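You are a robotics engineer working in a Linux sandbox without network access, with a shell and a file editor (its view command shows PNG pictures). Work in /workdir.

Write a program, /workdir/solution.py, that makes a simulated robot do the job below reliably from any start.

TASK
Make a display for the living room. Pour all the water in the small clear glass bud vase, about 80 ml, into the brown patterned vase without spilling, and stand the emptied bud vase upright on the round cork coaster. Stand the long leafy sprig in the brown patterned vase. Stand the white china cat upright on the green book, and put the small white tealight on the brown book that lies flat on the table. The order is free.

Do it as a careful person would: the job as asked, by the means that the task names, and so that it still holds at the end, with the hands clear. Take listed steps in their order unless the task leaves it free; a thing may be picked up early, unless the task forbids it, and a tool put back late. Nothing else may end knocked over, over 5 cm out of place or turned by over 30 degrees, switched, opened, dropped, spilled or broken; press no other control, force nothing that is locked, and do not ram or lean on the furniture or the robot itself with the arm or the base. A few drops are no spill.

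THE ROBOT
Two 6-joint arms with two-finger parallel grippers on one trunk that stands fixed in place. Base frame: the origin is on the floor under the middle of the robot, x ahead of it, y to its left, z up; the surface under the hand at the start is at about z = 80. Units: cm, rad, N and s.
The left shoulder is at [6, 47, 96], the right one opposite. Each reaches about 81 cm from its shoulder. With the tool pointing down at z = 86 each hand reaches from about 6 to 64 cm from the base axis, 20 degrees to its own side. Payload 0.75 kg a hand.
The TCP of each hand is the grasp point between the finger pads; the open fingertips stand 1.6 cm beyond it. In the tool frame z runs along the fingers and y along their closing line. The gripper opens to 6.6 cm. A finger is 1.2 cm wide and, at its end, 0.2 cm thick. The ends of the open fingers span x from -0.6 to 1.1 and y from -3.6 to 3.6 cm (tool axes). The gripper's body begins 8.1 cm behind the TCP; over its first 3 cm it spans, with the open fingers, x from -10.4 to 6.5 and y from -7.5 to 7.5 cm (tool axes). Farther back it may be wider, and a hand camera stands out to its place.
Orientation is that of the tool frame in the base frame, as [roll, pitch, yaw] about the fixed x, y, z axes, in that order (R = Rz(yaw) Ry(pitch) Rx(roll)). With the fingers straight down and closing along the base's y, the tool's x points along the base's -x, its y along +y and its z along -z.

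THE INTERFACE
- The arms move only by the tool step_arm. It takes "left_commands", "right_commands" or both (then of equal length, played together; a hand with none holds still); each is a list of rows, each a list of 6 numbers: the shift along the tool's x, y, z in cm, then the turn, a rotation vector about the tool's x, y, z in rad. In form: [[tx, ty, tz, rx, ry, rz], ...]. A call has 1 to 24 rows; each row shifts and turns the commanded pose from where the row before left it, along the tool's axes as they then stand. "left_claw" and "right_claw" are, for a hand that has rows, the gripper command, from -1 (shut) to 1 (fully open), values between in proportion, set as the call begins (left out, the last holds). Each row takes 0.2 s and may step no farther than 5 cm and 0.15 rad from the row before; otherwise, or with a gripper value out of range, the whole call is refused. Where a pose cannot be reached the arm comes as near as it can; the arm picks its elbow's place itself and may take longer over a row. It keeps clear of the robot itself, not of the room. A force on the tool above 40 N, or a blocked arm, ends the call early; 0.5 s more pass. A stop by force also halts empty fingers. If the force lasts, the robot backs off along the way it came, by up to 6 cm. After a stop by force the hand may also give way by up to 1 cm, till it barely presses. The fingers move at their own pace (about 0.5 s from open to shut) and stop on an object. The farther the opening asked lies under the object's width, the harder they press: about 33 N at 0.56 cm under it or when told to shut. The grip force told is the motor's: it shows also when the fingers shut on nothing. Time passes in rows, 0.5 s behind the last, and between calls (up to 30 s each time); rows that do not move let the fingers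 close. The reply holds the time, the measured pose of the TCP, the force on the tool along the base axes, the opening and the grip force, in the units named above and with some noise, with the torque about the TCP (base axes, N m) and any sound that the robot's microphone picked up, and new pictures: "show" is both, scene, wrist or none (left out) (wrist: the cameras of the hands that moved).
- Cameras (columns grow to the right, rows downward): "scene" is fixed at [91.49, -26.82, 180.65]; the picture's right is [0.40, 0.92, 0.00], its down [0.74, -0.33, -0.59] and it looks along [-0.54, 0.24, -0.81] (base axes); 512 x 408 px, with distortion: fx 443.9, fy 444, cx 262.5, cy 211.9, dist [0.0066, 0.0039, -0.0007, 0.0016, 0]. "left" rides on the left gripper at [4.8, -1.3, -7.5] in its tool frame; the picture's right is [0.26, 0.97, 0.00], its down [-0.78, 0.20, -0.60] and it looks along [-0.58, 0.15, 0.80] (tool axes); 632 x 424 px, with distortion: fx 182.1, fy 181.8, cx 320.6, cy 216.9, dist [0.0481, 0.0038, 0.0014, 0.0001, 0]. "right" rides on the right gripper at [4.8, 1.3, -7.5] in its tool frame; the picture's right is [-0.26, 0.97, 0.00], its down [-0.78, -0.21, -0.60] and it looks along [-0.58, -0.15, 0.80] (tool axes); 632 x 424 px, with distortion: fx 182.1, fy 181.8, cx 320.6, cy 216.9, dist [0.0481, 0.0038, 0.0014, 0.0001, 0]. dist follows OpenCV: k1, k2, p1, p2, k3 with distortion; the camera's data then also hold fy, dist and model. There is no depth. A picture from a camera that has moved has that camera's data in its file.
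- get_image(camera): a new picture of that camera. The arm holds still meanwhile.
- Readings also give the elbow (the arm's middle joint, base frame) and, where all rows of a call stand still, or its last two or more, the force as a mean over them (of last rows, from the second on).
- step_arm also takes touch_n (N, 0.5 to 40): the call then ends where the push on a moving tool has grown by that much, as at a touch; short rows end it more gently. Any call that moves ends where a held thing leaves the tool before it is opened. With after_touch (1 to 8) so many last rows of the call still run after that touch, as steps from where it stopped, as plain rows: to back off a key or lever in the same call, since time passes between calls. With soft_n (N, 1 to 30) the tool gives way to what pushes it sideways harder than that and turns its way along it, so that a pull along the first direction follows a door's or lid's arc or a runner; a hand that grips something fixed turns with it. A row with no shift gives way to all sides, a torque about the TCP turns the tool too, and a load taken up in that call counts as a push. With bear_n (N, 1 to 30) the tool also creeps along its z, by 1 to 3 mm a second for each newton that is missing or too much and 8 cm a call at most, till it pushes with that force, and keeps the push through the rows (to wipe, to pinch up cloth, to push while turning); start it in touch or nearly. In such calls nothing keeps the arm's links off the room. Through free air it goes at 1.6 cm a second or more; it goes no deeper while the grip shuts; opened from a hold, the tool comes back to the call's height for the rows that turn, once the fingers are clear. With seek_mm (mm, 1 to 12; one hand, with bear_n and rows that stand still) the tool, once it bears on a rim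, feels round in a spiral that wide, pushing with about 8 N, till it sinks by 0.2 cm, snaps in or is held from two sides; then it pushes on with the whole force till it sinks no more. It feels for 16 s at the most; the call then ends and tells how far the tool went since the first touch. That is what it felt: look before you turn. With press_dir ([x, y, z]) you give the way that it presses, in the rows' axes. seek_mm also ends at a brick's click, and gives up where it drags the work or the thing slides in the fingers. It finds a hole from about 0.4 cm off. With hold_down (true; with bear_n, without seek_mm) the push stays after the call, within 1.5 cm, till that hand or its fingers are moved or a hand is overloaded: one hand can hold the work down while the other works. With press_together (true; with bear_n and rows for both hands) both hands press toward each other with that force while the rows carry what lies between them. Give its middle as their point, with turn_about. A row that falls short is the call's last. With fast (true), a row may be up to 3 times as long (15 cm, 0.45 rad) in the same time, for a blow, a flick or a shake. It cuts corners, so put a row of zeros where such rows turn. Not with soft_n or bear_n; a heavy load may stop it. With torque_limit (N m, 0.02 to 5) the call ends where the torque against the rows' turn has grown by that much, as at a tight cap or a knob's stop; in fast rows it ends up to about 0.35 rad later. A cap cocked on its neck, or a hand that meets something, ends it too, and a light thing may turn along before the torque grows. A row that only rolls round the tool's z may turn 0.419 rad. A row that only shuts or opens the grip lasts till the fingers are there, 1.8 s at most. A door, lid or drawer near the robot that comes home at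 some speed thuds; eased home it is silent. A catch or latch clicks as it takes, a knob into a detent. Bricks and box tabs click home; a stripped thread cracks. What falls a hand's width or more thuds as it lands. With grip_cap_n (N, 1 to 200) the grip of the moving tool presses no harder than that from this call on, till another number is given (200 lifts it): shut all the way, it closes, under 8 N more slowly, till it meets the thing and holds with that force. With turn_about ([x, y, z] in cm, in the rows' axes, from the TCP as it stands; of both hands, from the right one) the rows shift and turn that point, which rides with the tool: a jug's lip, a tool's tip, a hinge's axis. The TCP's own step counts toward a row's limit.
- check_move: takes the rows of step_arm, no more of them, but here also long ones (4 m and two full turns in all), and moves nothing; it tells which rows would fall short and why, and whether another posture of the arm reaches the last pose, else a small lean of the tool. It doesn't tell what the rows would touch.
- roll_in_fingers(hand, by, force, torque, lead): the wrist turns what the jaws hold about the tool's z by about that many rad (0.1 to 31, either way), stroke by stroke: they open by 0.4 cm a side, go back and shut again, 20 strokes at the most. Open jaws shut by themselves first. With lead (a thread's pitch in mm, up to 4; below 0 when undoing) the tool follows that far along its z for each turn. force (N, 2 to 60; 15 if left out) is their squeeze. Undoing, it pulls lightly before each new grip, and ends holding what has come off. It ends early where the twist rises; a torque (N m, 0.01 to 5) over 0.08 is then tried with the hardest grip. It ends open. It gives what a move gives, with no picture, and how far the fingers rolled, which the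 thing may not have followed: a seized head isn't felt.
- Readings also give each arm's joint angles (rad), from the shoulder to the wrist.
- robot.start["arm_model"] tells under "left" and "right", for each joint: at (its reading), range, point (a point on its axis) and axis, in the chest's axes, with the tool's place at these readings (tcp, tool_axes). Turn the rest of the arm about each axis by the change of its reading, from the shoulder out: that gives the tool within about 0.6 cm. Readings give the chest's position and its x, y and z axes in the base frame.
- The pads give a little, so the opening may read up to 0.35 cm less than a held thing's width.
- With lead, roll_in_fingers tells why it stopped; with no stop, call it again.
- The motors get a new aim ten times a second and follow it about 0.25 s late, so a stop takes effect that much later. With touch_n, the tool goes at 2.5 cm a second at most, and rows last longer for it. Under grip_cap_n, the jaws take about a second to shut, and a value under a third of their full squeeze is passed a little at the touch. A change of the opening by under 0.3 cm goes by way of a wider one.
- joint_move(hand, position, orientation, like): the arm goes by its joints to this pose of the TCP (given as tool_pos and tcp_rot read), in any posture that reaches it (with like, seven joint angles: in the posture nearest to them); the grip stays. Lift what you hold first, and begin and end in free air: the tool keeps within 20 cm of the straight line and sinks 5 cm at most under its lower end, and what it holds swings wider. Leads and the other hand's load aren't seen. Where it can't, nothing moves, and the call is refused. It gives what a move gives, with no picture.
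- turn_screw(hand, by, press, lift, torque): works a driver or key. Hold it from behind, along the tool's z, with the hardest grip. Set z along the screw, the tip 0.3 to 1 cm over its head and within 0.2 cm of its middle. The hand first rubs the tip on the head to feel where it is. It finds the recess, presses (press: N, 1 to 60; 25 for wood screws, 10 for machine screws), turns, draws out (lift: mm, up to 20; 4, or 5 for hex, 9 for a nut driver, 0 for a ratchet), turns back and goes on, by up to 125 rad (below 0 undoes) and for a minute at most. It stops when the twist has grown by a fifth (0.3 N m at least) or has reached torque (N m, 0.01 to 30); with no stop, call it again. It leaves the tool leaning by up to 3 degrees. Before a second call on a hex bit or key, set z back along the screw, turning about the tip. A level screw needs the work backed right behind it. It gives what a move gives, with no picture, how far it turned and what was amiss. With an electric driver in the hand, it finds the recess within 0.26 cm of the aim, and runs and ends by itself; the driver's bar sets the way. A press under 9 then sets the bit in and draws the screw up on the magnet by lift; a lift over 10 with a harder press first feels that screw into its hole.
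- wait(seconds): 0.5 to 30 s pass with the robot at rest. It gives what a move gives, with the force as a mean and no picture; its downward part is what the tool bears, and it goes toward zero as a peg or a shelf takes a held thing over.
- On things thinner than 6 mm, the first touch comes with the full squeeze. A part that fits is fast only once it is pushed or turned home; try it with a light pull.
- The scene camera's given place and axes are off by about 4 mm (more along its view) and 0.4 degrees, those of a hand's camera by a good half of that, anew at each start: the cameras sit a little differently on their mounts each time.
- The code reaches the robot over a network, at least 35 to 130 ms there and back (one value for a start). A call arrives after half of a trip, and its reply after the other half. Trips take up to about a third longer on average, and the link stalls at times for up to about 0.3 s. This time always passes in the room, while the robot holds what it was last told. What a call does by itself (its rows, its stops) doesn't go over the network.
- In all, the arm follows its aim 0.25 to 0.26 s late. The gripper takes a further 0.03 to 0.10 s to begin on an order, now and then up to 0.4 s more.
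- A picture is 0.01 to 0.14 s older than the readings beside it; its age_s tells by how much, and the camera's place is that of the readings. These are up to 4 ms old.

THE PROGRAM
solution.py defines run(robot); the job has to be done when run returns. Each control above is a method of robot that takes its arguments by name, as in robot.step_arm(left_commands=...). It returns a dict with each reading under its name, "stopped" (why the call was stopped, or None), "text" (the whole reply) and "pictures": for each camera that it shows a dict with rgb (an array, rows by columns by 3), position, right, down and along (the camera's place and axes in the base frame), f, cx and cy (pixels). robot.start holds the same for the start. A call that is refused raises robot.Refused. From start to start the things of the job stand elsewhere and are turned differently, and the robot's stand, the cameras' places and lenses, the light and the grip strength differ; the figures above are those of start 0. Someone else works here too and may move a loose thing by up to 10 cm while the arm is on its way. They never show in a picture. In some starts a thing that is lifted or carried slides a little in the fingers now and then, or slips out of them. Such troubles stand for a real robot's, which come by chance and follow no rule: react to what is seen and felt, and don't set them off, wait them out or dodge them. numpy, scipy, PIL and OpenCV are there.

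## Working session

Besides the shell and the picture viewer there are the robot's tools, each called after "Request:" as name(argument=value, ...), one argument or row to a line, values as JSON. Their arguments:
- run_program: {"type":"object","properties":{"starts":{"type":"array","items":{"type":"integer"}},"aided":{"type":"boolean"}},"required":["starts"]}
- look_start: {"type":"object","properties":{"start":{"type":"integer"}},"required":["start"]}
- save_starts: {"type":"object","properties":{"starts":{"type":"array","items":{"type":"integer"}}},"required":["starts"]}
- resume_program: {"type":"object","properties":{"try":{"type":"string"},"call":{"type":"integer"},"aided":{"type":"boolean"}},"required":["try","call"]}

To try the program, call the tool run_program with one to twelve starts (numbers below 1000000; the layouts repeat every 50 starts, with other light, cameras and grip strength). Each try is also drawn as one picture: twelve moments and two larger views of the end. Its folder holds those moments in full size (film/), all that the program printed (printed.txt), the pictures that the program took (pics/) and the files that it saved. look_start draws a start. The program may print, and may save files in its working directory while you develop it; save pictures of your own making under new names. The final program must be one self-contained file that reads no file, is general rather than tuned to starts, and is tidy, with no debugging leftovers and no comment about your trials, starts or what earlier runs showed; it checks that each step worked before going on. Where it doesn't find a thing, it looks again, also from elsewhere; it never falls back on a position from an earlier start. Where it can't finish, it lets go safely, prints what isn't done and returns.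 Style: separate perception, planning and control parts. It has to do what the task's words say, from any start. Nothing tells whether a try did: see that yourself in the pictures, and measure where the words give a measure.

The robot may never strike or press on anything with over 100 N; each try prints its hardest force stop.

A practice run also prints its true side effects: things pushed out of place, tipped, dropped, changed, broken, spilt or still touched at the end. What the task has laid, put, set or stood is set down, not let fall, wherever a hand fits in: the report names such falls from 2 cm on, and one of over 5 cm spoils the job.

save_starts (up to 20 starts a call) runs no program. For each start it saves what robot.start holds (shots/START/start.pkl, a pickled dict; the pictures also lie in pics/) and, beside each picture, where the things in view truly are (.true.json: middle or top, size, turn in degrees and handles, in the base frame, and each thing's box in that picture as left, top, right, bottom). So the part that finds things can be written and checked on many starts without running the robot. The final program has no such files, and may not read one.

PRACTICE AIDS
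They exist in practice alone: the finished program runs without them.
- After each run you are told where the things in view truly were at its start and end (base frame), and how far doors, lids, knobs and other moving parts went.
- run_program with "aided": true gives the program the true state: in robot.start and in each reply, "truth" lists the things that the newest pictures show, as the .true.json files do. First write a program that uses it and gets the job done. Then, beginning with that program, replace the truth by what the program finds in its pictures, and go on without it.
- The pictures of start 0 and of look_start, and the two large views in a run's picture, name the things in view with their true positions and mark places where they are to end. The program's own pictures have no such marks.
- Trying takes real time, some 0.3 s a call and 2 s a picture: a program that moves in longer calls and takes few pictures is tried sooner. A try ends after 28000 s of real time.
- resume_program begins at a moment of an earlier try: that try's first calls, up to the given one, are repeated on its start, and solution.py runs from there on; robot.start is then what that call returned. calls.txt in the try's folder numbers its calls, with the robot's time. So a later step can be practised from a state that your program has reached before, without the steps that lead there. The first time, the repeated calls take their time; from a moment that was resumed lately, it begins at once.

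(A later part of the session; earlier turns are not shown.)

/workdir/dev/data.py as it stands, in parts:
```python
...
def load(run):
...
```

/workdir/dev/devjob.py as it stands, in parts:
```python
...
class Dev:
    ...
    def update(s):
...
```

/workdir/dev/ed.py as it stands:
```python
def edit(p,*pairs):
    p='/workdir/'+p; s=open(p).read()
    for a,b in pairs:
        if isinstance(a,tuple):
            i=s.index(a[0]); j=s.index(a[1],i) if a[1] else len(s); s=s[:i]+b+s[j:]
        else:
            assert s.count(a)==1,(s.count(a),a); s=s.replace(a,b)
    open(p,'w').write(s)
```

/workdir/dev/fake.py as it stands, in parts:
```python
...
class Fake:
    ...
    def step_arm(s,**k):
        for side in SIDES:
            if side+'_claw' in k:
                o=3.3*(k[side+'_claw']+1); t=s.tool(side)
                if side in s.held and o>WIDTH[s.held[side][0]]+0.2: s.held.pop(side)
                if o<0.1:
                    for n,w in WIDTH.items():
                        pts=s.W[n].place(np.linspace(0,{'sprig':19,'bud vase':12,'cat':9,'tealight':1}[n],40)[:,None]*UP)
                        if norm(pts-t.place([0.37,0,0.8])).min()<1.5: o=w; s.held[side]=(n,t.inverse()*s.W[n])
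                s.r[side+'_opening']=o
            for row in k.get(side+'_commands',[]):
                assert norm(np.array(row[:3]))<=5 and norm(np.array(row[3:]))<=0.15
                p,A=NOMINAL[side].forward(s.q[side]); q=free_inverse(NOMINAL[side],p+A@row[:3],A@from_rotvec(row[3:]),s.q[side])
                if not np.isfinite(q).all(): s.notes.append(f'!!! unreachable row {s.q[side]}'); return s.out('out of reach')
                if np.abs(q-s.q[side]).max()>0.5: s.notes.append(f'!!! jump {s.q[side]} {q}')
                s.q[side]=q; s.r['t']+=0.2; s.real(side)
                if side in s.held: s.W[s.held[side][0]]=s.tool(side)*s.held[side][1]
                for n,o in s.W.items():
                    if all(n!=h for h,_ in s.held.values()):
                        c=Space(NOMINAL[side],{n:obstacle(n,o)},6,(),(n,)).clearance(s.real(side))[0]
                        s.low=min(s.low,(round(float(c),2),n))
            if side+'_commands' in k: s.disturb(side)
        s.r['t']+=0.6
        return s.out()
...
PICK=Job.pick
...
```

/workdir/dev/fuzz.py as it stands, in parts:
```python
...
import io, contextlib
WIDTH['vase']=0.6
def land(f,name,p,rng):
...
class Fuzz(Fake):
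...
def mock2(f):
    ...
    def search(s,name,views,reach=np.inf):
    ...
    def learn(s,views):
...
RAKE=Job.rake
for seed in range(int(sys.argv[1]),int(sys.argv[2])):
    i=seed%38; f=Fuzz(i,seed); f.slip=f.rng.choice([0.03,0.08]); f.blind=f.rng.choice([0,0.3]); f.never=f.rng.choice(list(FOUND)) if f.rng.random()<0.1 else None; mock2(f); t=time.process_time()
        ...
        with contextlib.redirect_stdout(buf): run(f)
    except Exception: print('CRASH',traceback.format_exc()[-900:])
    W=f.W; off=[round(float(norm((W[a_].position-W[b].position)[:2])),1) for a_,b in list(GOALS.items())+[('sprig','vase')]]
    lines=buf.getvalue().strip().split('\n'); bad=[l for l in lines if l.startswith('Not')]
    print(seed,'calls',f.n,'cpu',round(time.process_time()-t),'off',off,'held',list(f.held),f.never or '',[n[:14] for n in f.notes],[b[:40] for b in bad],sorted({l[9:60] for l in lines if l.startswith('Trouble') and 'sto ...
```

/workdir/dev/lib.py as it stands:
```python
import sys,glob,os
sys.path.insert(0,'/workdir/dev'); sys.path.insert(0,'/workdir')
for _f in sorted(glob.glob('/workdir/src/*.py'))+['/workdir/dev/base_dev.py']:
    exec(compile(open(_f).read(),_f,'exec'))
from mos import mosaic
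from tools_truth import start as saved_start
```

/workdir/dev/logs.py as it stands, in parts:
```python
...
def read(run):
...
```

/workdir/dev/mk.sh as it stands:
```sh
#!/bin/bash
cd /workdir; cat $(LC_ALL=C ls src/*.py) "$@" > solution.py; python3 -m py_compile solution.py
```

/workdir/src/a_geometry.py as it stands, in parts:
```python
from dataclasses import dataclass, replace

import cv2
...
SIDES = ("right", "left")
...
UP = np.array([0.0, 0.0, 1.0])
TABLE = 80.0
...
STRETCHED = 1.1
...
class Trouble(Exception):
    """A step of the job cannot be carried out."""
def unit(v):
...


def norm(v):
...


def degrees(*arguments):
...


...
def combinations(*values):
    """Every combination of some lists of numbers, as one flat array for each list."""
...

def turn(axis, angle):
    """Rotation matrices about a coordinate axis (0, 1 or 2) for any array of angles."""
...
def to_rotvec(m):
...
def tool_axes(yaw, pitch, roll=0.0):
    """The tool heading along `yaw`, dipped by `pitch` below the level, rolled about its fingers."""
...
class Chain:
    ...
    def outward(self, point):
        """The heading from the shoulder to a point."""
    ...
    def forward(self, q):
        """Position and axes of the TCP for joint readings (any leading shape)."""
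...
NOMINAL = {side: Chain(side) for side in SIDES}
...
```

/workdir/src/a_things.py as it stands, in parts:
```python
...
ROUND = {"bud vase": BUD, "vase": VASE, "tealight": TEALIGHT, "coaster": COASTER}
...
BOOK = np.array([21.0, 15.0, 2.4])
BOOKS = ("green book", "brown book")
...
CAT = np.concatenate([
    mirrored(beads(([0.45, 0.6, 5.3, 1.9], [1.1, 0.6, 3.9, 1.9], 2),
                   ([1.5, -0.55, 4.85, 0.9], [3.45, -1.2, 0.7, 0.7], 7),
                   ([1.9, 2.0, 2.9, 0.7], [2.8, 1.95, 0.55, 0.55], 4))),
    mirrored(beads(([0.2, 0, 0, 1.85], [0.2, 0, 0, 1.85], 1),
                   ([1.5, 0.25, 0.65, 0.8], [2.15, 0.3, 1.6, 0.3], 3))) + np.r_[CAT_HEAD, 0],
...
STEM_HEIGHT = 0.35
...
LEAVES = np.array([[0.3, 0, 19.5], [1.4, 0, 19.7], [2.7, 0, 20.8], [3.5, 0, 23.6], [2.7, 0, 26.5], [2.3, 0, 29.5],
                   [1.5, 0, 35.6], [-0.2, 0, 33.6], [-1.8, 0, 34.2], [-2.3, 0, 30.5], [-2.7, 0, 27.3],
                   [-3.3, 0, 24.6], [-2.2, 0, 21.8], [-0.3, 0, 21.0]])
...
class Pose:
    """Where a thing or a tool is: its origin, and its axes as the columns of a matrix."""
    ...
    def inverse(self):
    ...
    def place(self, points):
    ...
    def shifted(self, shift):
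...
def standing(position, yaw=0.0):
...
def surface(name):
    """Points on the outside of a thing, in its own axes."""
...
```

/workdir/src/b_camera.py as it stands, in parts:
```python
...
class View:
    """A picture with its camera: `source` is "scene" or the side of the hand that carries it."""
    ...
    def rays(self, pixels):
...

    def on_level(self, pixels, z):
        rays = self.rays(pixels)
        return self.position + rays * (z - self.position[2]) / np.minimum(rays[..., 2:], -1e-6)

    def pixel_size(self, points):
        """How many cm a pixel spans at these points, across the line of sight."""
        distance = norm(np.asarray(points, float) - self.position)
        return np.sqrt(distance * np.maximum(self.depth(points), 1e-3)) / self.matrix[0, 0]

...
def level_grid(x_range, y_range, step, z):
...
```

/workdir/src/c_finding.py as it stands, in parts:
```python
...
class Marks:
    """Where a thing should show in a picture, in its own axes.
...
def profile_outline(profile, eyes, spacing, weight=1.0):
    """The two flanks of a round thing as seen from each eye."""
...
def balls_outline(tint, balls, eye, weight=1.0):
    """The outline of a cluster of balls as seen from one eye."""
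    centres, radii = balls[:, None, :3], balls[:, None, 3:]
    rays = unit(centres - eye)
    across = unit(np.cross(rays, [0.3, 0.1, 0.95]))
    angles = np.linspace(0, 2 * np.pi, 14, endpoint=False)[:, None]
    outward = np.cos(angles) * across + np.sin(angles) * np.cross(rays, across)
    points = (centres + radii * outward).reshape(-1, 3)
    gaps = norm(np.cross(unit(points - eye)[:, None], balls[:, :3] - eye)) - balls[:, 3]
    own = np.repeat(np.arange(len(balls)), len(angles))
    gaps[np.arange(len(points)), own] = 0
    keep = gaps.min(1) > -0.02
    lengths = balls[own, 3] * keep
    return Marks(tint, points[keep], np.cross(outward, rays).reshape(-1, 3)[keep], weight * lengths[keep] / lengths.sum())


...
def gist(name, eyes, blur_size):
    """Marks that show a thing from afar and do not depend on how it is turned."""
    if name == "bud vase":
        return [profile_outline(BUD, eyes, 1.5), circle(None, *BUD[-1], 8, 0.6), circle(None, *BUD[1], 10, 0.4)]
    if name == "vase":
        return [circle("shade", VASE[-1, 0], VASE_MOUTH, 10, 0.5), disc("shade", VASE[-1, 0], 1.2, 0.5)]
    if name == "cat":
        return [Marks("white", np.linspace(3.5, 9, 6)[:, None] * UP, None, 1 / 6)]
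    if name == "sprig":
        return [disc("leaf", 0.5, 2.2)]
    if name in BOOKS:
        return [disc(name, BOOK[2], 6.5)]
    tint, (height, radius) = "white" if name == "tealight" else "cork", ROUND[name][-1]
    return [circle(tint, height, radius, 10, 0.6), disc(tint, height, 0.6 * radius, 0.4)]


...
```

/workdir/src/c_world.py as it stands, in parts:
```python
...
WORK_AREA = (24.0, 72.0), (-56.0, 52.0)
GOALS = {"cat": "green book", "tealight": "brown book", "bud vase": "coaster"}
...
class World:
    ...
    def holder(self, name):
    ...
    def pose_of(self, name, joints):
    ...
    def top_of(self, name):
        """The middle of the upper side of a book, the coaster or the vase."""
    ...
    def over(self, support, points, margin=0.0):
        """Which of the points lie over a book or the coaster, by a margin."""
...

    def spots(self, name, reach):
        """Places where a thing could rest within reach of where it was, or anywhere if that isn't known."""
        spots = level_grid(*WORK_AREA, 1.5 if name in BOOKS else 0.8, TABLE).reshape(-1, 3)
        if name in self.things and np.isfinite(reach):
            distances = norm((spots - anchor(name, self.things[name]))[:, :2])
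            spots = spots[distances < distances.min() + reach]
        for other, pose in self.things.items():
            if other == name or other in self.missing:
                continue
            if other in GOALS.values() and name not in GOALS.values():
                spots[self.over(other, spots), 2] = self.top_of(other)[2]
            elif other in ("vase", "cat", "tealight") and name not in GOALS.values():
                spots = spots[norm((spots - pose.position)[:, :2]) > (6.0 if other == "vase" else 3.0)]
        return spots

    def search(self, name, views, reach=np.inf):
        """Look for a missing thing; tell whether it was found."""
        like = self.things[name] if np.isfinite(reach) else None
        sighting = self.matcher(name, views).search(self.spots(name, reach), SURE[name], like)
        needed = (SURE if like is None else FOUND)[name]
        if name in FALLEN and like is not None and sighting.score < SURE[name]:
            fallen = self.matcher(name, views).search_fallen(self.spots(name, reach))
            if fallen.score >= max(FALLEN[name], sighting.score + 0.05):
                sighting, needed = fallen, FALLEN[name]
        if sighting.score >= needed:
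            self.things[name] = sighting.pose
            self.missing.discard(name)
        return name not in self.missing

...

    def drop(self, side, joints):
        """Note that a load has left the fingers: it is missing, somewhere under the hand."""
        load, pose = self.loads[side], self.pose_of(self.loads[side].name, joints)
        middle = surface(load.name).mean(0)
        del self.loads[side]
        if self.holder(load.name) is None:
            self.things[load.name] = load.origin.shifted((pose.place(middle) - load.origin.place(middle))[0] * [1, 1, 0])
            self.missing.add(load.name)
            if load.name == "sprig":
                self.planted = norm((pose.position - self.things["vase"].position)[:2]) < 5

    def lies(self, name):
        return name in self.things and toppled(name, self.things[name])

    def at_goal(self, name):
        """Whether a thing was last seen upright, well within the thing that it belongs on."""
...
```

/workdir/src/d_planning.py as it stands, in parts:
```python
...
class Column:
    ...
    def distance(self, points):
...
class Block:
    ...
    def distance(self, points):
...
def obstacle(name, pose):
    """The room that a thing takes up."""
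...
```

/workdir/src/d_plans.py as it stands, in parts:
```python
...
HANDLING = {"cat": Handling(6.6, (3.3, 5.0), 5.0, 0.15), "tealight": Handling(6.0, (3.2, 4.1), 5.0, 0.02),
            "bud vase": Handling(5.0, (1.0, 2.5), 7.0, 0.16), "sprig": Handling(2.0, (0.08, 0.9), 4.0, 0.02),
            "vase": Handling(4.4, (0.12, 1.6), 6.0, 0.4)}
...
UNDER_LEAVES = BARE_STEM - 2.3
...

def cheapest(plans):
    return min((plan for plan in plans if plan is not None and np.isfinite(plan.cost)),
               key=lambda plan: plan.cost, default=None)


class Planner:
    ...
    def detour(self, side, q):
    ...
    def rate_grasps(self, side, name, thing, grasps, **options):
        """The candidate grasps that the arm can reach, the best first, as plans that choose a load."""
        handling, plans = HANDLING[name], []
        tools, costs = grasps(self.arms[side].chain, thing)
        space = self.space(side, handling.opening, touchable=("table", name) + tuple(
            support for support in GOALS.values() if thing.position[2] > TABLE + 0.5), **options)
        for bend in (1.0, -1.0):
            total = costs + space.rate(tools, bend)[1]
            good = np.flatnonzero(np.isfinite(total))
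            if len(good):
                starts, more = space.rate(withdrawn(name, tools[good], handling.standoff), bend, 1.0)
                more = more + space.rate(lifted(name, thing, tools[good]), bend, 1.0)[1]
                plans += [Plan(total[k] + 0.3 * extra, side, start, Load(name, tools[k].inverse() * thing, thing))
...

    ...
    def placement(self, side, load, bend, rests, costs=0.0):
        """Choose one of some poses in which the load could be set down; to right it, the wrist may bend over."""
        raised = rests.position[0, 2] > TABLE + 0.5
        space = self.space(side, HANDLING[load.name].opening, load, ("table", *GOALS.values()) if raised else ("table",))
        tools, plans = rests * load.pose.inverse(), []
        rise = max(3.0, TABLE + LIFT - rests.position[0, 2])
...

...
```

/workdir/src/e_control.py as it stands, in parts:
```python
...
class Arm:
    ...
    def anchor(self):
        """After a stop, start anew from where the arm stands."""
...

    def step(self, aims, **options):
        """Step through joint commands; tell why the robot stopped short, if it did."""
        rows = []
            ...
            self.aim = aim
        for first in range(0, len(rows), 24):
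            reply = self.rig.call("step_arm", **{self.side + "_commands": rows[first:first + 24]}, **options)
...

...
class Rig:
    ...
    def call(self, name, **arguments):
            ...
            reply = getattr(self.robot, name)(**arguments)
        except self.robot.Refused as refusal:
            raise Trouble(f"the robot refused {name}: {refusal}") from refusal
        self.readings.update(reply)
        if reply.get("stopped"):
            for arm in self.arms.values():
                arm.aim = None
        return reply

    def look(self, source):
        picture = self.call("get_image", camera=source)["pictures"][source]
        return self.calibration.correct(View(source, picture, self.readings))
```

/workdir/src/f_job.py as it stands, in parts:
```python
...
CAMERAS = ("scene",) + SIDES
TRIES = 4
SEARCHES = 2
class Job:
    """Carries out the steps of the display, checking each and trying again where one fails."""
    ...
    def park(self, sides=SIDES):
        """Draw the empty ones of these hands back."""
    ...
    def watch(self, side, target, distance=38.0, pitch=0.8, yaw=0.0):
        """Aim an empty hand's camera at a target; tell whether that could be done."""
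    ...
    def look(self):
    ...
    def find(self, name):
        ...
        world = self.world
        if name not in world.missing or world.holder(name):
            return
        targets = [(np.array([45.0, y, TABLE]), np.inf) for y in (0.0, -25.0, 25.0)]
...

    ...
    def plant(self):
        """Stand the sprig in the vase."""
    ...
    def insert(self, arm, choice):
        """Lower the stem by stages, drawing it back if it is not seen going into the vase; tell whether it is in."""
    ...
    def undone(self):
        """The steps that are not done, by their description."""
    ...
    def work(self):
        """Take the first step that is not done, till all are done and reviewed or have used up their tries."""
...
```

```bash
cd /workdir/dev; sed -i "s/'cat':9,'tealight':1}\[n\]/'cat':9,'tealight':1,'vase':0}[n]/" fake.py; sed -i "s/print('CRASH',traceback.format_exc()\[-900:\])/print('CRASH',repr(sys.exc_info()[1]),[(x.name,x.lineno) for x in traceback.extract_tb(sys.exc_info()[2])[-6:]])/" fuzz.py; export OMP_NUM_THREADS=1 OPENBLAS_NUM_THREADS=1; (timeout 550 python3 fuzz.py 0 20 > /tmp/fz0.txt 2>&1 &  timeout 550 python3 fuzz.py 20 40 > /tmp/fz1.txt 2>&1; wait); cat /tmp/fz0.txt /tmp/fz1.txt | cut -c1-380 | head -50
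```

```text
0 calls 246 cpu 25 off [0.0, 52.1, 16.0, 17.2] held [] brown book ['moved vase [ 2', 'slip bud vase*', 'vase*', 'force', 'slip sprig', 'slip sprig', 'slip sprig', 'force'] ['Not done: put the tealight on the brown ', 'Not done: empty the bud vase into the va', 'Not done: stand the sprig in the vase.', 'Not done: pour without spilling; the vas', 'Not seen at the end: the brown b
1 calls 303 cpu 22 off [0.0, 0.0, 0.0, 0.1] held []  ['force', 'slip bud vase*', 'force', 'slip bud vase*', 'moved sprig [ ', 'force', 'force', 'slip cat*'] ['Not done: pour without spilling; the vas'] ['no grasp on the sprig is within reach.']
2 calls 134 cpu 11 off [0.0, 0.0, 0.0, 0.1] held []  ['moved vase [-4', 'slip tealight'] [] 
3 calls 138 cpu 10 off [0.0, 0.0, 0.0, 0.1] held []  ['moved vase [-0', 'slip tealight', 'force', 'force'] [] 
4 calls 225 cpu 19 off [0.0, 0.0, 14.2, 0.0] held []  ['moved vase [ 2', 'slip bud vase', 'force', 'force', 'force', 'force', 'force', 'force', 'slip sprig'] ['Not done: empty the bud vase into the va'] []
5 calls 211 cpu 14 off [0.0, 0.0, 0.0, 0.1] held []  ['moved vase [6.', 'slip cat*', 'slip cat', 'vase', 'slip bud vase', 'slip sprig', 'vase', 'force', 'force'] [] 
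6 calls 226 cpu 18 off [0.0, 0.0, 23.2, 19.4] held []  ['slip cat', 'force', 'slip bud vase', 'slip sprig', 'force', 'slip sprig', 'force', 'slip sprig'] ['Not done: empty the bud vase into the va', 'Not done: stand the sprig in the vase.'] ['no grasp on the bud vase is within reach.', 'no grasp on the sprig is within reach.', 'the left hand cannot go on with the sprig as it ho
7 calls 191 cpu 13 off [0.0, 0.0, 14.0, 15.6] held []  ['slip cat*', 'slip cat*', 'slip cat*', 'moved coaster ', 'slip bud vase*', 'force', 'slip sprig'] ['Not done: empty the bud vase into the va', 'Not done: pour without spilling; the vas', 'Not seen at the end: the sprig.'] ['no grasp on the bud vase is within reach.', 'the right hand cannot go on with the sprig as it ho', '
8 calls 137 cpu 11 off [0.0, 0.0, 0.0, 0.1] held []  ['moved vase [-6'] [] 
9 calls 158 cpu 12 off [0.0, 0.0, 25.8, 0.0] held []  ['slip tealight', 'slip tealight', 'moved bud vase', 'slip bud vase', 'vase*'] ['Not done: empty the bud vase into the va', 'Not done: stand the sprig in the vase.', 'Not seen at the end: the coaster.'] ['no grasp on the bud vase is within reach.', 'no grasp on the vase is within reach.']
10 calls 169 cpu 14 off [0.0, 0.0, 0.0, 0.0] held []  ['moved vase [-5', 'slip bud vase', 'force', 'slip sprig'] [] 
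11 calls 147 cpu 11 off [0.0, 0.0, 0.0, 0.1] held []  ['moved cat [-8.', 'slip cat*'] [] 
12 calls 144 cpu 11 off [0.0, 0.0, 0.0, 0.1] held []  ['moved vase [-3'] [] 
13 calls 160 cpu 13 off [0.0, 9.7, 0.0, 18.1] held []  ['slip cat*', 'vase', 'moved coaster ', 'slip tealight', 'slip bud vase*', 'slip bud vase*', 'vase*', 'force'] ['Not done: put the tealight on the brown ', 'Not done: stand the sprig in the vase.', 'Not done: pour without spilling; the vas'] ['no grasp on the tealight is within reach.', 'no grasp on the vase is within reach
14 calls 89 cpu 7 off [0.0, 0.0, 16.8, 15.2] held []  ['moved tealight', 'force', 'slip bud vase', 'vase*'] ['Not done: empty the bud vase into the va', 'Not done: stand the sprig in the vase.'] ['no grasp on the vase is within reach.']
15 calls 124 cpu 9 off [0.0, 0.0, 0.0, 0.1] held []  [] [] 
16 calls 190 cpu 14 off [17.1, 0.0, 28.7, 23.3] held [] cat ['slip bud vase*', 'slip bud vase', 'moved sprig [ ', 'slip bud vase*', 'slip bud vase*'] ['Not done: stand the cat on the green boo', 'Not done: empty the bud vase into the va', 'Not done: stand the sprig in the vase.', 'Not done: pour without spilling; the vas', 'Not seen at the end: the coaster.', 'Not seen at the e
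CRASH KeyError('sprig') [('work', 459), ('attempt', 431), ('plant', 363), ('take', 151), ('grasp', 253), ('pose_of', 57)]
17 calls 191 cpu 15 off [0.0, 0.0, 0.0, 9.9] held []  ['moved vase [-6', 'slip tealight', 'slip sprig', 'slip sprig', 'vase*'] [] 
18 calls 122 cpu 9 off [0.0, 0.0, 0.0, 0.1] held []  ['moved coaster '] [] 
19 calls 119 cpu 9 off [0.0, 0.0, 0.0, 0.1] held []  ['moved vase [-1'] [] 
CRASH AssertionError() [('follow', 125), ('send', 100), ('step', 91), ('call', 172), ('step_arm', 31), ('step_arm', 49)]
20 calls 107 cpu 9 off [0.0, 0.0, 0.0, 34.2] held []  ['vase*', 'slip bud vase'] [] 
21 calls 166 cpu 11 off [0.0, 0.2, 0.0, 0.1] held []  ['slip cat', 'force', 'moved bud vase', 'slip tealight', 'slip tealight', 'slip tealight', 'vase*'] ['Not done: put the tealight on the brown ', 'Not done: stand the sprig in the vase.', 'Not done: pour without spilling; the vas'] ['no grasp on the tealight is within reach.', 'no grasp on the vase is within reach.']
22 calls 145 cpu 10 off [23.7, 0.0, 0.0, 0.1] held [] green book ['moved vase [-8'] ['Not done: stand the cat on the green boo', 'Not seen at the end: the green book.', 'Not seen at the end: the cat.'] ['the green book is nowhere to be seen.']
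23 calls 147 cpu 11 off [0.0, 0.0, 0.0, 0.1] held []  ['moved cat [6.2'] [] 
24 calls 118 cpu 9 off [0.0, 0.0, 0.0, 0.1] held []  ['moved bud vase'] [] 
25 calls 188 cpu 14 off [0.0, 0.0, 0.0, 0.0] held []  ['moved sprig [-', 'slip sprig'] [] 
26 calls 152 cpu 9 off [23.0, 0.0, 0.0, 0.1] held [] green book ['force', 'moved coaster '] ['Not done: stand the cat on the green boo', 'Not seen at the end: the green book.'] ['the green book is nowhere to be seen.']
27 calls 185 cpu 17 off [0.0, 0.8, 24.3, 0.0] held []  ['moved cat [ 3.', 'force', 'slip cat', 'force', 'force', 'slip cat', 'slip tealight', 'slip bud vase*', 'slip sprig'] ['Not done: put the tealight on the brown ', 'Not done: empty the bud vase into the va', 'Not done: pour without spilling; the vas'] ['no grasp on the bud vase is within reach.', 'no grasp on the tealight i
28 calls 120 cpu 12 off [0.0, 0.0, 27.0, 7.7] held []  ['moved vase [-4', 'slip bud vase*', 'force', 'vase*'] ['Not done: empty the bud vase into the va', 'Not done: pour without spilling; the vas'] ['no grasp on the bud vase is within reach.']
29 calls 189 cpu 13 off [0.0, 0.0, 0.0, 0.1] held []  ['moved coaster ', 'force', 'slip tealight'] [] 
CRASH AssertionError() [('follow', 125), ('send', 100), ('step', 91), ('call', 172), ('step_arm', 31), ('step_arm', 49)]
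30 calls 112 cpu 11 off [19.4, 0.0, 0.0, 23.0] held [] cat ['moved cat [-2.'] [] 
31 calls 158 cpu 15 off [0.0, 0.4, 18.3, 9.7] held []  ['slip tealight', 'slip tealight', 'slip bud vase', 'slip bud vase*', 'vase*', 'moved sprig [-'] ['Not done: put the tealight on the brown ', 'Not done: empty the bud vase into the va', 'Not done: stand the sprig in the vase.', 'Not done: pour without spilling; the vas'] ['no grasp on the bud vase is within reach.', 'no gra
32 calls 121 cpu 9 off [0.0, 0.0, 0.0, 0.1] held []  ['moved coaster '] [] 
33 calls 118 cpu 9 off [0.0, 0.0, 0.0, 0.1] held []  ['moved coaster '] [] 
34 calls 160 cpu 13 off [0.0, 0.0, 0.0, 0.0] held []  ['moved cat [ 0.', 'slip cat*'] [] 
35 calls 141 cpu 12 off [0.0, 0.0, 0.0, 0.1] held []  ['moved cat [ 5.', 'force'] [] 
36 calls 162 cpu 12 off [0.0, 0.0, 0.0, 0.0] held []  ['moved bud vase', 'slip tealight', 'force'] [] 
37 calls 193 cpu 12 off [0.0, 0.0, 18.0, 0.0] held [] coaster ['moved tealight', 'slip cat*', 'force', 'slip sprig'] ['Not done: empty the bud vase into the va', 'Not seen at the end: the coaster.'] ['the coaster is nowhere to be seen.']
38 calls 174 cpu 13 off [0.0, 0.0, 0.0, 0.0] held []  ['moved tealight', 'slip tealight', 'slip sprig'] [] 
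39 calls 123 cpu 9 off [0.0, 3.7, 0.0, 0.1] held []  ['moved coaster ', 'slip tealight', 'force'] ['Not done: put the tealight on the brown '] ['no grasp on the tealight is within reach.']
```

```bash
cd /workdir; cat > /tmp/e.py <<'EOF'
import sys; sys.path.insert(0,'/workdir/dev')
from ed import edit
edit('src/f_job.py',
("        if name not in world.missing or world.holder(name):\n","        if world.holder(name) or (name in world.things and name not in world.missing):\n"),
("TRIES = 4","TRIES = 5"))
edit('src/e_control.py',
(("    def step(self, aims","        for first in range(0, len(rows), 24)"),
'''    def rows(self, a, b):
        """Rows for step_arm from one joint command to another, halved till they are short enough."""
        step = Pose(*self.nominal.forward(a)).inverse() * Pose(*self.nominal.forward(b))
        row = np.r_[step.position, to_rotvec(step.axes)]
        if norm(row[:3]) < 4.9 and norm(row[3:]) < 0.148:
            return [row.tolist()]
        return self.rows(a, (a + b) / 2) + self.rows((a + b) / 2, b)

    def step(self, aims, **options):
        """Step through joint commands; tell why the robot stopped short, if it did."""
        rows = [row for a, b in zip([self.aim, *aims], aims) for row in self.rows(a, b)]
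        self.aim = aims[-1]
'''),
("""        except self.robot.Refused as refusal:
            raise Trouble(f"the robot refused {name}: {refusal}") from refusal
        self.readings.update(reply)
        if reply.get("stopped"):
            for arm in self.arms.values():
                arm.aim = None
        return reply
""","""        except self.robot.Refused as refusal:
            self.forget_aims()
            raise Trouble(f"the robot refused {name}: {refusal}") from refusal
        self.readings.update(reply)
        if reply.get("stopped"):
            self.forget_aims()
        return reply

    def forget_aims(self):
        for arm in self.arms.values():
            arm.aim = None
"""))
edit('src/c_world.py',
(("    def drop(self","    def lies("),
'''    def drop(self, side, joints):
        """Note that a load has left the fingers: it is missing, somewhere under the hand."""
        name, origin = self.loads[side].name, self.loads[side].origin
        pose = self.pose_of(name, joints)
        del self.loads[side]
        if self.holder(name) is None:
            middle = surface(name).mean(0)
            fallen = origin.shifted((pose.place(middle) - origin.place(middle))[0] * [1, 1, 0])
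            spot = anchor(name, fallen)
            self.things[name] = fallen.shifted((self.levels(name, spot[None])[0] - spot[2]) * UP)
            self.missing.add(name)
            if name == "sprig":
                self.planted = norm((pose.position - self.things["vase"].position)[:2]) < 5

'''),
(("    def spots(self","    def search(self, name"),
'''    def levels(self, name, points):
        """The height at which a thing would rest under each of the points."""
        levels = np.full(len(points), TABLE)
        for support in () if name in GOALS.values() else GOALS.values():
            if support in self.things and support not in self.missing:
                levels[self.over(support, points)] = self.top_of(support)[2]
        return levels

    def spots(self, name, reach):
        """Places where a thing could rest within reach of where it was, or anywhere if that isn't known."""
        spots = level_grid(*WORK_AREA, 1.5 if name in BOOKS else 0.8, TABLE).reshape(-1, 3)
        if name in self.things and np.isfinite(reach):
            distances = norm((spots - anchor(name, self.things[name]))[:, :2])
            spots = spots[distances < distances.min() + reach]
        for other, room in () if name in GOALS.values() else (("vase", 6.0), ("cat", 3.0), ("tealight", 3.0)):
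            if other != name and other in self.things and other not in self.missing:
                spots = spots[norm((spots - anchor(other, self.things[other]))[:, :2]) > room]
        spots[:, 2] = self.levels(name, spots)
        return spots

'''))
EOF
python3 /tmp/e.py; dev/mk.sh; cd dev; export OMP_NUM_THREADS=1 OPENBLAS_NUM_THREADS=1; sed -i "s/\[n\[:14\] for n in f.notes\],\[b\[:40\] for b in bad\]/[n[:14] for n in f.notes],[b[4:24] for b in bad]/" fuzz.py; (timeout 500 python3 fuzz.py 17 42 > /tmp/fz0.txt 2>&1 &  timeout 500 python3 fuzz.py 42 70 > /tmp/fz1.txt 2>&1; wait); cat /tmp/fz0.txt /tmp/fz1.txt | wc -l;  cat /tmp/fz0.txt /tmp/fz1.txt | grep -E "CRASH|!!!|held \['" | cut -c1-300; cat /tmp/fz0.txt /tmp/fz1.txt | grep -v '\*' | grep -E "done" | cut -c1-330
```

```text
53
20 calls 132 cpu 12 off [0.0, 0.0, 24.5, 0.0] held []  ['slip bud vase'] ['done: empty the bud '] ['no grasp on the bud vase is within reach.']
23 calls 151 cpu 12 off [0.0, 0.0, 0.0, 19.0] held []  ['moved cat [6.2', 'slip sprig'] ['done: stand the spri'] ['no grasp on the sprig is within reach.']
26 calls 150 cpu 11 off [23.0, 0.0, 0.0, 0.1] held [] green book ['force', 'moved coaster '] ['done: stand the cat ', 'seen at the end: the'] ['the green book is nowhere to be seen.']
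30 calls 162 cpu 14 off [21.3, 0.0, 0.0, 0.1] held [] cat ['moved cat [1.4'] ['done: stand the cat ', 'seen at the end: the'] ['the cat is nowhere to be seen.']
54 calls 139 cpu 9 off [0.0, 41.3, 0.0, 0.1] held [] tealight ['moved bud vase'] ['done: put the tealig', 'seen at the end: the'] ['the tealight is nowhere to be seen.']
60 calls 105 cpu 7 off [0.0, 0.0, 17.7, 17.5] held [] vase ['moved tealight'] ['done: empty the bud ', 'done: stand the spri', 'seen at the end: the'] ['the vase is nowhere to be seen.']
64 calls 156 cpu 11 off [0.0, 39.3, 22.7, 28.8] held [] tealight ['slip cat', 'slip bud vase', 'moved sprig [2', 'force', 'slip sprig'] ['done: put the tealig', 'done: empty the bud ', 'done: stand the spri', 'seen at the end: the'] ['no grasp on the bud vase is within reach.', 'no grasp on the sprig is within reach.', 'the teal
```

```bash
cd /workdir/dev; export OMP_NUM_THREADS=1 OPENBLAS_NUM_THREADS=1; cat > cov.py <<'EOF'
# can a dropped sprig be taken? runs plant() on the stand-in from random lying poses
from fake import *
import io, contextlib
src=open('fuzz.py').read(); exec(src[src.index("WIDTH['vase']"):src.index('for seed in range')])
for seed in range(int(sys.argv[1]),int(sys.argv[2])):
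    f=Fuzz(seed%38,seed); f.slip=0; f.blind=0; f.never=None; f.move=None; rng=f.rng; W=f.W
    for n,g in GOALS.items(): W[n]=standing(W[g].position+(BOOK[2] if g in BOOKS else 0.6)*UP,0.3)
    home=W['sprig'].place(18*UP)[0]
    while True:
        c=home+rng.uniform(0,1)*(W['vase'].position-home)+rng.normal(size=3)*7; c[2]=TABLE; b=-np.pi/2+rng.normal()*1.2
        p=standing(c,b+np.pi/2)*Pose(np.array([0,18,STEM_HEIGHT]),turn(0,np.pi/2)); pts=p.place(surface('sprig'))
        if pts[:,0].min()>24 and pts[:,0].max()<74 and all(obstacle(n,o).distance(pts).min()>0.3 for n,o in W.items() if n!='sprig'): break
    W['sprig']=p; mock2(f); job=Job(f); job.world.learn([]); job.poured=True; job.park(); buf=io.StringIO(); acts=[]
    Job.pick=lambda s,n,u,*a_: (lambda r:(acts.append(r[0].upper()+'*'*(u.__name__=='offer')),r)[1])(PICK(s,n,u,*a_))
    R=Job.rake; Job.rake=lambda s:(acts.append('rake'),R(s))
    with contextlib.redirect_stdout(buf): job.work()
    v=W['vase'].position
    print(seed,'OK ' if not job.undone() else 'BAD','end',p.position[:2].round(0),'grip',p.place(UNDER_LEAVES*UP)[0,:2].round(0),'head %.0f'%np.degrees(b),'vase',v[:2].round(0),'gap %.1f'%obstacle('vase',W['vase']).distance(p.place(np.linspace(0,19,20)[:,None]*UP)+5*UP).min(),acts[:6],sorted({l[9:50] for l in buf.getvalue().split('\n') if l}),flush=True)
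EOF
(timeout 500 python3 cov.py 0 50 > /tmp/fz0.txt 2>&1 &  timeout 500 python3 cov.py 50 100 > /tmp/fz1.txt 2>&1; wait); cat /tmp/fz0.txt /tmp/fz1.txt | wc -l;  cat /tmp/fz0.txt /tmp/fz1.txt | grep -v " OK " | cut -c1-230 | head -40; cat /tmp/fz0.txt /tmp/fz1.txt | grep " OK " | grep -o "\['[RLr].*" | sort | uniq -c | sort -rn | head -12 | cut -c1-200
```

```text
100
37 BAD end [72. 13.] grip [60.  1.] head -134 vase [49.  3.] gap 6.5 ['rake', 'rake', 'rake', 'rake', 'rake'] ['no grasp on the sprig is within reach.']
62 BAD end [ 52. -15.] grip [61. -1.] head 57 vase [ 48. -10.] gap 1.3 ['rake', 'rake', 'rake', 'rake', 'rake'] ['no grasp on the sprig is within reach.']
74 BAD end [71.  3.] grip [ 64. -12.] head -112 vase [ 53. -12.] gap 6.1 ['rake', 'rake', 'rake', 'rake', 'rake'] ['no grasp on the sprig is within reach.']
     47 ['R'] []
     31 ['L*', 'R'] []
      7 ['L'] []
      4 ['rake', 'L*', 'R'] []
      2 ['R*', 'L'] []
      1 ['rake', 'rake', 'R*', 'L'] []
      1 ['rake', 'rake', 'R'] []
      1 ['rake', 'rake', 'L'] []
      1 ['rake', 'R*', 'L'] []
      1 ['R'] ['the right hand cannot go on with the spri']
      1 ['L*'] ['the left hand cannot go on with the sprig']
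```

```bash
cd /workdir; rm -rf src_old6; cp -r src src_old6; awk 'length>120{print FILENAME":"FNR": "$0}' src/*.py; python3 -m pyflakes solution.py 2>&1 | head; python3 - <<'EOF'
import re
s=open('/workdir/solution.py').read()
names=set(re.findall(r'^\s*(?:def|class) (\w+)',s,re.M))|set(re.findall(r'^([A-Z_]+) =',s,re.M))
print([n for n in names if len(re.findall(r'\b'+n+r'\b',s))<2])
EOF
```

```text
src/b_camera.py:205:     """A picture laid onto the table: its fine detail, the cm that a pixel spans (inf: not seen), and where it is bare."""
src/c_finding.py:116:     return Marks(tint, points[keep], np.cross(outward, rays).reshape(-1, 3)[keep], weight * lengths[keep] / lengths.sum())
src/c_finding.py:154:     return [Marks("china", CAT[:, :3], None, 1 / len(CAT))] if name == "cat" else [profile_outline(ROUND[name], eyes, 1.2)]
src/c_finding.py:276:         """Refine the pose of a held thing, which may have slid along its axis and swung by `widest` between the jaws."""
src/c_finding.py:283:             return Pose(pivot + (tip @ (pose.position - pivot + rows[:, :3] @ ways)[..., None])[..., 0], tip @ pose.axes)
src/c_finding.py:285:         pull, steps = np.array([0.08, 0.08, 0.015, 0.15 if self.name == "sprig" else 0.03, 0.015]), round(widest * lever)
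src/c_finding.py:301:             reach, step, yaws = (1.6, 0.8, degrees(0, 360, 20)) if self.name == "cat" else (2.4, 0.8, degrees(0, 360, 5))
src/c_finding.py:305:             return [group * Pose(np.array([0, LEAVES[:, 2].mean(), STEM_HEIGHT]), turn(0, np.pi / 2)) for group in groups]
src/d_plans.py:259:         space = self.space(side, HANDLING[load.name].opening, load, ("table", *GOALS.values()) if raised else ("table",))
src/d_plans.py:343:         x, y, z, yaw, roll = combinations([32, 39, 46], [2, 8, 14], [101, 106], degrees(-30, 31, 30), degrees(-40, 41, 20))
src/d_plans.py:375:             costs = costs + wish + 0.3 * self.detour(side, starts) + 3 * np.maximum(0, STRETCHED - np.nan_to_num(starts[:, 2]))
src/d_plans.py:382:         axes = tool_axes(NOMINAL[side].outward(position) + sign * np.radians(yaw), np.radians(pitch), sign * np.radians(roll))
src/f_job.py:12: SECOND_SURVEY = [(44, 30, 110, 75, 90, 20), (36, 12, 112, 60, -60, 0), (30, 24, 110, 40, 0, 30), (42, 5, 114, 55, 70, 10)]
src/f_job.py:392:         views = [self.rig.look(side) for side in SIDES if self.watch(side, self.world.top_of("vase") + 8 * UP, 38.0, 0.55)]
python3.13: No module named pyflakes
['run', 'on_level', '__getitem__', '__mul__', '__iter__']
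```

```bash
cd /workdir; cat > /tmp/e.py <<'EOF'
import sys; sys.path.insert(0,'/workdir/dev')
from ed import edit
edit('src/a_geometry.py',("from dataclasses import dataclass, replace\n",'''"""Make a display: water and sprig into the vase, bud vase on the coaster, cat and tealight on their books.

Perception calibrates the arms and cameras on the table's texture, then finds each thing, resting
or held, by matching its outline in all three cameras. Planning chooses grasps, paths, the pour
and viewpoints from that. Control moves the arms, looks again before and after each action, and
repeats a step that has not worked.
"""

from dataclasses import dataclass, replace
'''))
edit('src/b_camera.py',
(("    def on_level(","    def pixel_size"),""),
('''    """A picture laid onto the table: its fine detail, the cm that a pixel spans (inf: not seen), and where it is bare."""''',
 '''    """A picture laid onto the table: its fine detail, the cm that a pixel spans (inf: unseen), where it is bare."""'''))
edit('src/c_finding.py',
("""    lengths = balls[own, 3] * keep
    return Marks(tint, points[keep], np.cross(outward, rays).reshape(-1, 3)[keep], weight * lengths[keep] / lengths.sum())
""","""    tangents, lengths = np.cross(outward, rays).reshape(-1, 3)[keep], balls[own[keep], 3]
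    return Marks(tint, points[keep], tangents, weight * lengths / lengths.sum())
"""),
("""    return [Marks("china", CAT[:, :3], None, 1 / len(CAT))] if name == "cat" else [profile_outline(ROUND[name], eyes, 1.2)]
""","""    if name == "cat":
        return [Marks("china", CAT[:, :3], None, 1 / len(CAT))]
    return [profile_outline(ROUND[name], eyes, 1.2)]
"""),
('''"""Refine the pose of a held thing, which may have slid along its axis and swung by `widest` between the jaws."""
        lever = 15.0 if self.name == "sprig" else 8.0
''','''"""Refine the pose of a held thing, which may have slid along its axis and swung by `widest` in the jaws."""
        lever, stiffness = (15.0, 0.15) if self.name == "sprig" else (8.0, 0.03)
'''),
("""            return Pose(pivot + (tip @ (pose.position - pivot + rows[:, :3] @ ways)[..., None])[..., 0], tip @ pose.axes)
""","""            return Pose(pivot, tip) * pose.shifted(rows[:, :3] @ ways - pivot)
"""),
("""np.array([0.08, 0.08, 0.015, 0.15 if self.name == "sprig" else 0.03, 0.015])""","np.array([0.08, 0.08, 0.015, stiffness, 0.015])"),
("""        else:
            reach, step, yaws = (1.6, 0.8, degrees(0, 360, 20)) if self.name == "cat" else (2.4, 0.8, degrees(0, 360, 5))
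""","""        elif self.name == "cat":
            reach, step, yaws = 1.6, 0.8, degrees(0, 360, 20)
        else:
            reach, step, yaws = 2.4, 0.8, degrees(0, 360, 5)
"""),
("""            return [group * Pose(np.array([0, LEAVES[:, 2].mean(), STEM_HEIGHT]), turn(0, np.pi / 2)) for group in groups]
""","""            lying = Pose(np.array([0, LEAVES[:, 2].mean(), STEM_HEIGHT]), turn(0, np.pi / 2))
            return [group * lying for group in groups]
"""))
edit('src/d_plans.py',
("""        raised = rests.position[0, 2] > TABLE + 0.5
        space = self.space(side, HANDLING[load.name].opening, load, ("table", *GOALS.values()) if raised else ("table",))
""","""        space = self.space(side, HANDLING[load.name].opening, load, supports(rests[0]))
"""),
("""        space = self.space(side, handling.opening, touchable=("table", name) + tuple(
            support for support in GOALS.values() if thing.position[2] > TABLE + 0.5), **options)
""","""        space = self.space(side, handling.opening, touchable=(name, *supports(thing)), **options)
"""),
("def cheapest(plans):",'''def supports(pose):
    """What a thing in this pose may rest on."""
    return ("table", *GOALS.values()) if pose.position[2] > TABLE + 0.5 else ("table",)


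def cheapest(plans):'''),
("""combinations([32, 39, 46], [2, 8, 14], [101, 106], degrees(-30, 31, 30), degrees(-40, 41, 20))""",
"""combinations([32, 39, 46], [2, 8, 14], [101, 106], degrees(-30, 31, 30),
                                          degrees(-40, 41, 20))"""),
("""            costs = costs + wish + 0.3 * self.detour(side, starts) + 3 * np.maximum(0, STRETCHED - np.nan_to_num(starts[:, 2]))
""","""            stretch = np.maximum(0, STRETCHED - np.nan_to_num(starts[:, 2]))
            costs = costs + wish + 0.3 * self.detour(side, starts) + 3 * stretch
"""),
("""        axes = tool_axes(NOMINAL[side].outward(position) + sign * np.radians(yaw), np.radians(pitch), sign * np.radians(roll))
""","""        pitch, roll, yaw = np.radians([pitch, sign * roll, sign * yaw])
        axes = tool_axes(NOMINAL[side].outward(position) + yaw, pitch, roll)
"""))
edit('src/f_job.py',
("(30, 24, 110, 40, 0, 30), (42, 5, 114, 55, 70, 10)]","(30, 24, 110, 40, 0, 30),\n                 (42, 5, 114, 55, 70, 10)]"),
("""        views = [self.rig.look(side) for side in SIDES if self.watch(side, self.world.top_of("vase") + 8 * UP, 38.0, 0.55)]
""","""        target = self.world.top_of("vase") + 8 * UP
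        views = [self.rig.look(side) for side in SIDES if self.watch(side, target, 38.0, 0.55)]
"""))
EOF
python3 /tmp/e.py; dev/mk.sh; awk 'length>120{print FILENAME":"FNR": "$0}' src/*.py; grep -n "rays(" src/*.py; cat dev/base_dev.py | head -30; cat dev/h1.py | head -20
```

```text
src/a_things.py:81:    position, yaw = np.broadcast_arrays(np.asarray(position, float), np.asarray(yaw, float)[..., None])
src/b_camera.py:47:    def rays(self, pixels):


import pickle,time
np.set_printoptions(precision=2,suppress=True,linewidth=200)
cv2.setNumThreads(1)
NAMES={'bud vase':'bud vase','brown patterned vase':'vase','coaster':'coaster','bay sprig':'sprig','white china cat':'cat','tealight':'tealight'}
def raw_truth(items):
    T={}
    for t in items:
        n=NAMES.get(t['name'],t['name'])
        if n=='book': n='green book' if t['centre'][1]>0 else 'brown book'
        T[n]=t
    return T
def poses_of(T):
    W={}
    for n,t in T.items():
        if not (n=='sprig' or n in BOOKS or n in ROUND or n=='cat'): continue
        c=np.array(t['centre'],float); yaw=np.radians(t.get('yaw',0))
        if n=='sprig':
            R=turn(2,yaw)@turn(0,np.pi/2); W[n]=Pose(at_height(c,80.35)-18*R[:,2]-0.1*R[:,0],R)
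        elif n in BOOKS or n in ROUND or n=='cat': W[n]=standing(at_height(c,t['foot_top_z'][0]),yaw)
    return W
def saved_world(i):
    import json
    T={}
    for cam in ('left','right','scene'): T.update(raw_truth(json.load(open(f'/workdir/shots/{i}/pics/000_{cam}.true.json'))['things']))
    return poses_of(T)
def obstacles_of(W,skip=()):
    O={'table':block((20,130),(-100,100),(0,80)),'stand':block((-20,20),(-60,60),(0,83.5)),'far':block((78,130),(-100,100),(0,108))}
    for s in SIDES: O[s]=Column(at_height(NOMINAL[s].shoulder,80),[(0,9),(12,8),(20,6)])
# held fits again from logs
from logs import *
for run in sys.argv[1:]:
    L=read(run); out=[]
    for k,o in enumerate(L['obs']):
        if o['focus'][:1] in (('search',),('leaves',)): continue
        w=world_at(L,o['before']); wa=world_at(L,o['after'])
        for side,load in w.loads.items():
            if load.name not in o['focus']: continue
            vs=views_of(L,o); tool=w.tool(side,vs[-1].joints); p=tool*load.pose; t=time.process_time()
            s=w.matcher(load.name,vs).held(p,tool); rel=p.inverse()*s.pose; d=apart(load.name,s.pose,tool*wa.loads[side].pose)
            out.append(f'{k}{load.name[0]} {s.score:.2f}'+(f' [off old {d:.1f} d={rel.position} r={np.degrees(to_rotvec(rel.axes)).round()} {time.process_time()-t:.1f}s]' if d>0.6 else ''))
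    print(run,' | '.join(out),flush=True)
```

```bash
cd /workdir; cat > /tmp/e.py <<'EOF'
import sys; sys.path.insert(0,'/workdir/dev')
from ed import edit
edit('src/b_camera.py',(("    def rays(","    def pixel_size"),""))
EOF
python3 /tmp/e.py; cat >> dev/base_dev.py <<'EOF'
def _rays(self, pixels):
    pixels = np.asarray(pixels, float)
    flat = cv2.undistortPointsIter(pixels.reshape(-1, 1, 2), self.matrix, self.dist, None, None, (cv2.TERM_CRITERIA_COUNT, 20, 0)).reshape(-1, 2)
    return unit(np.c_[flat, np.ones(len(flat))] @ self.axes.T).reshape(pixels.shape[:-1] + (3,))
View.rays = _rays
View.on_level = lambda s, px, z: (lambda r: s.position + r * (z - s.position[2]) / np.minimum(r[..., 2:], -1e-6))(s.rays(px))
EOF
cd dev; export OMP_NUM_THREADS=1 OPENBLAS_NUM_THREADS=1; sed -i "s/held(p,tool)/held(p,tool,0.6 if load.name=='sprig' else 0.25)/" h1.py; python3 h1.py 019_start35 019_start55 | cut -c1-500 & python3 fake.py 0 2 7:3; wait; cd ..; dev/mk.sh dev/harness.py
```

```text
019_start35 2c 0.44 | 3c 0.48 | 8t 0.65 | 9t 0.63 | 13b 0.48 | 14b 0.37 | 15b 0.44 | 16b 0.44 | 17b 0.45 | 24s 0.40 | 25s 0.39 | 26s 0.38 | 27s 0.31
019_start55 2c 0.47 | 3c 0.49 | 7t 0.71 | 8t 0.70 | 12b 0.48 | 13b 0.45 | 14b 0.43 | 15b 0.42 | 16b 0.40 | 22s 0.32 | 23s 0.32 | 24s 0.29 | 25s 0.24
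0 calls 123 pics 97 t 351 cpu 11 low (1.13, 'sprig') off [0.0, 0.0, 0.0, 0.1] cL tR bR sR []
2 calls 134 pics 103 t 373 cpu 13 low (1.9, 'vase') off [0.0, 0.0, 0.0, 0.0] cL tR bR sL* sR []
7:3 calls 122 pics 94 t 345 cpu 12 low (0.27, 'vase') off [0.0, 0.0, 0.0, 0.1] cL tR bR sR ['moved vase [-2.86 -4.65]']
```

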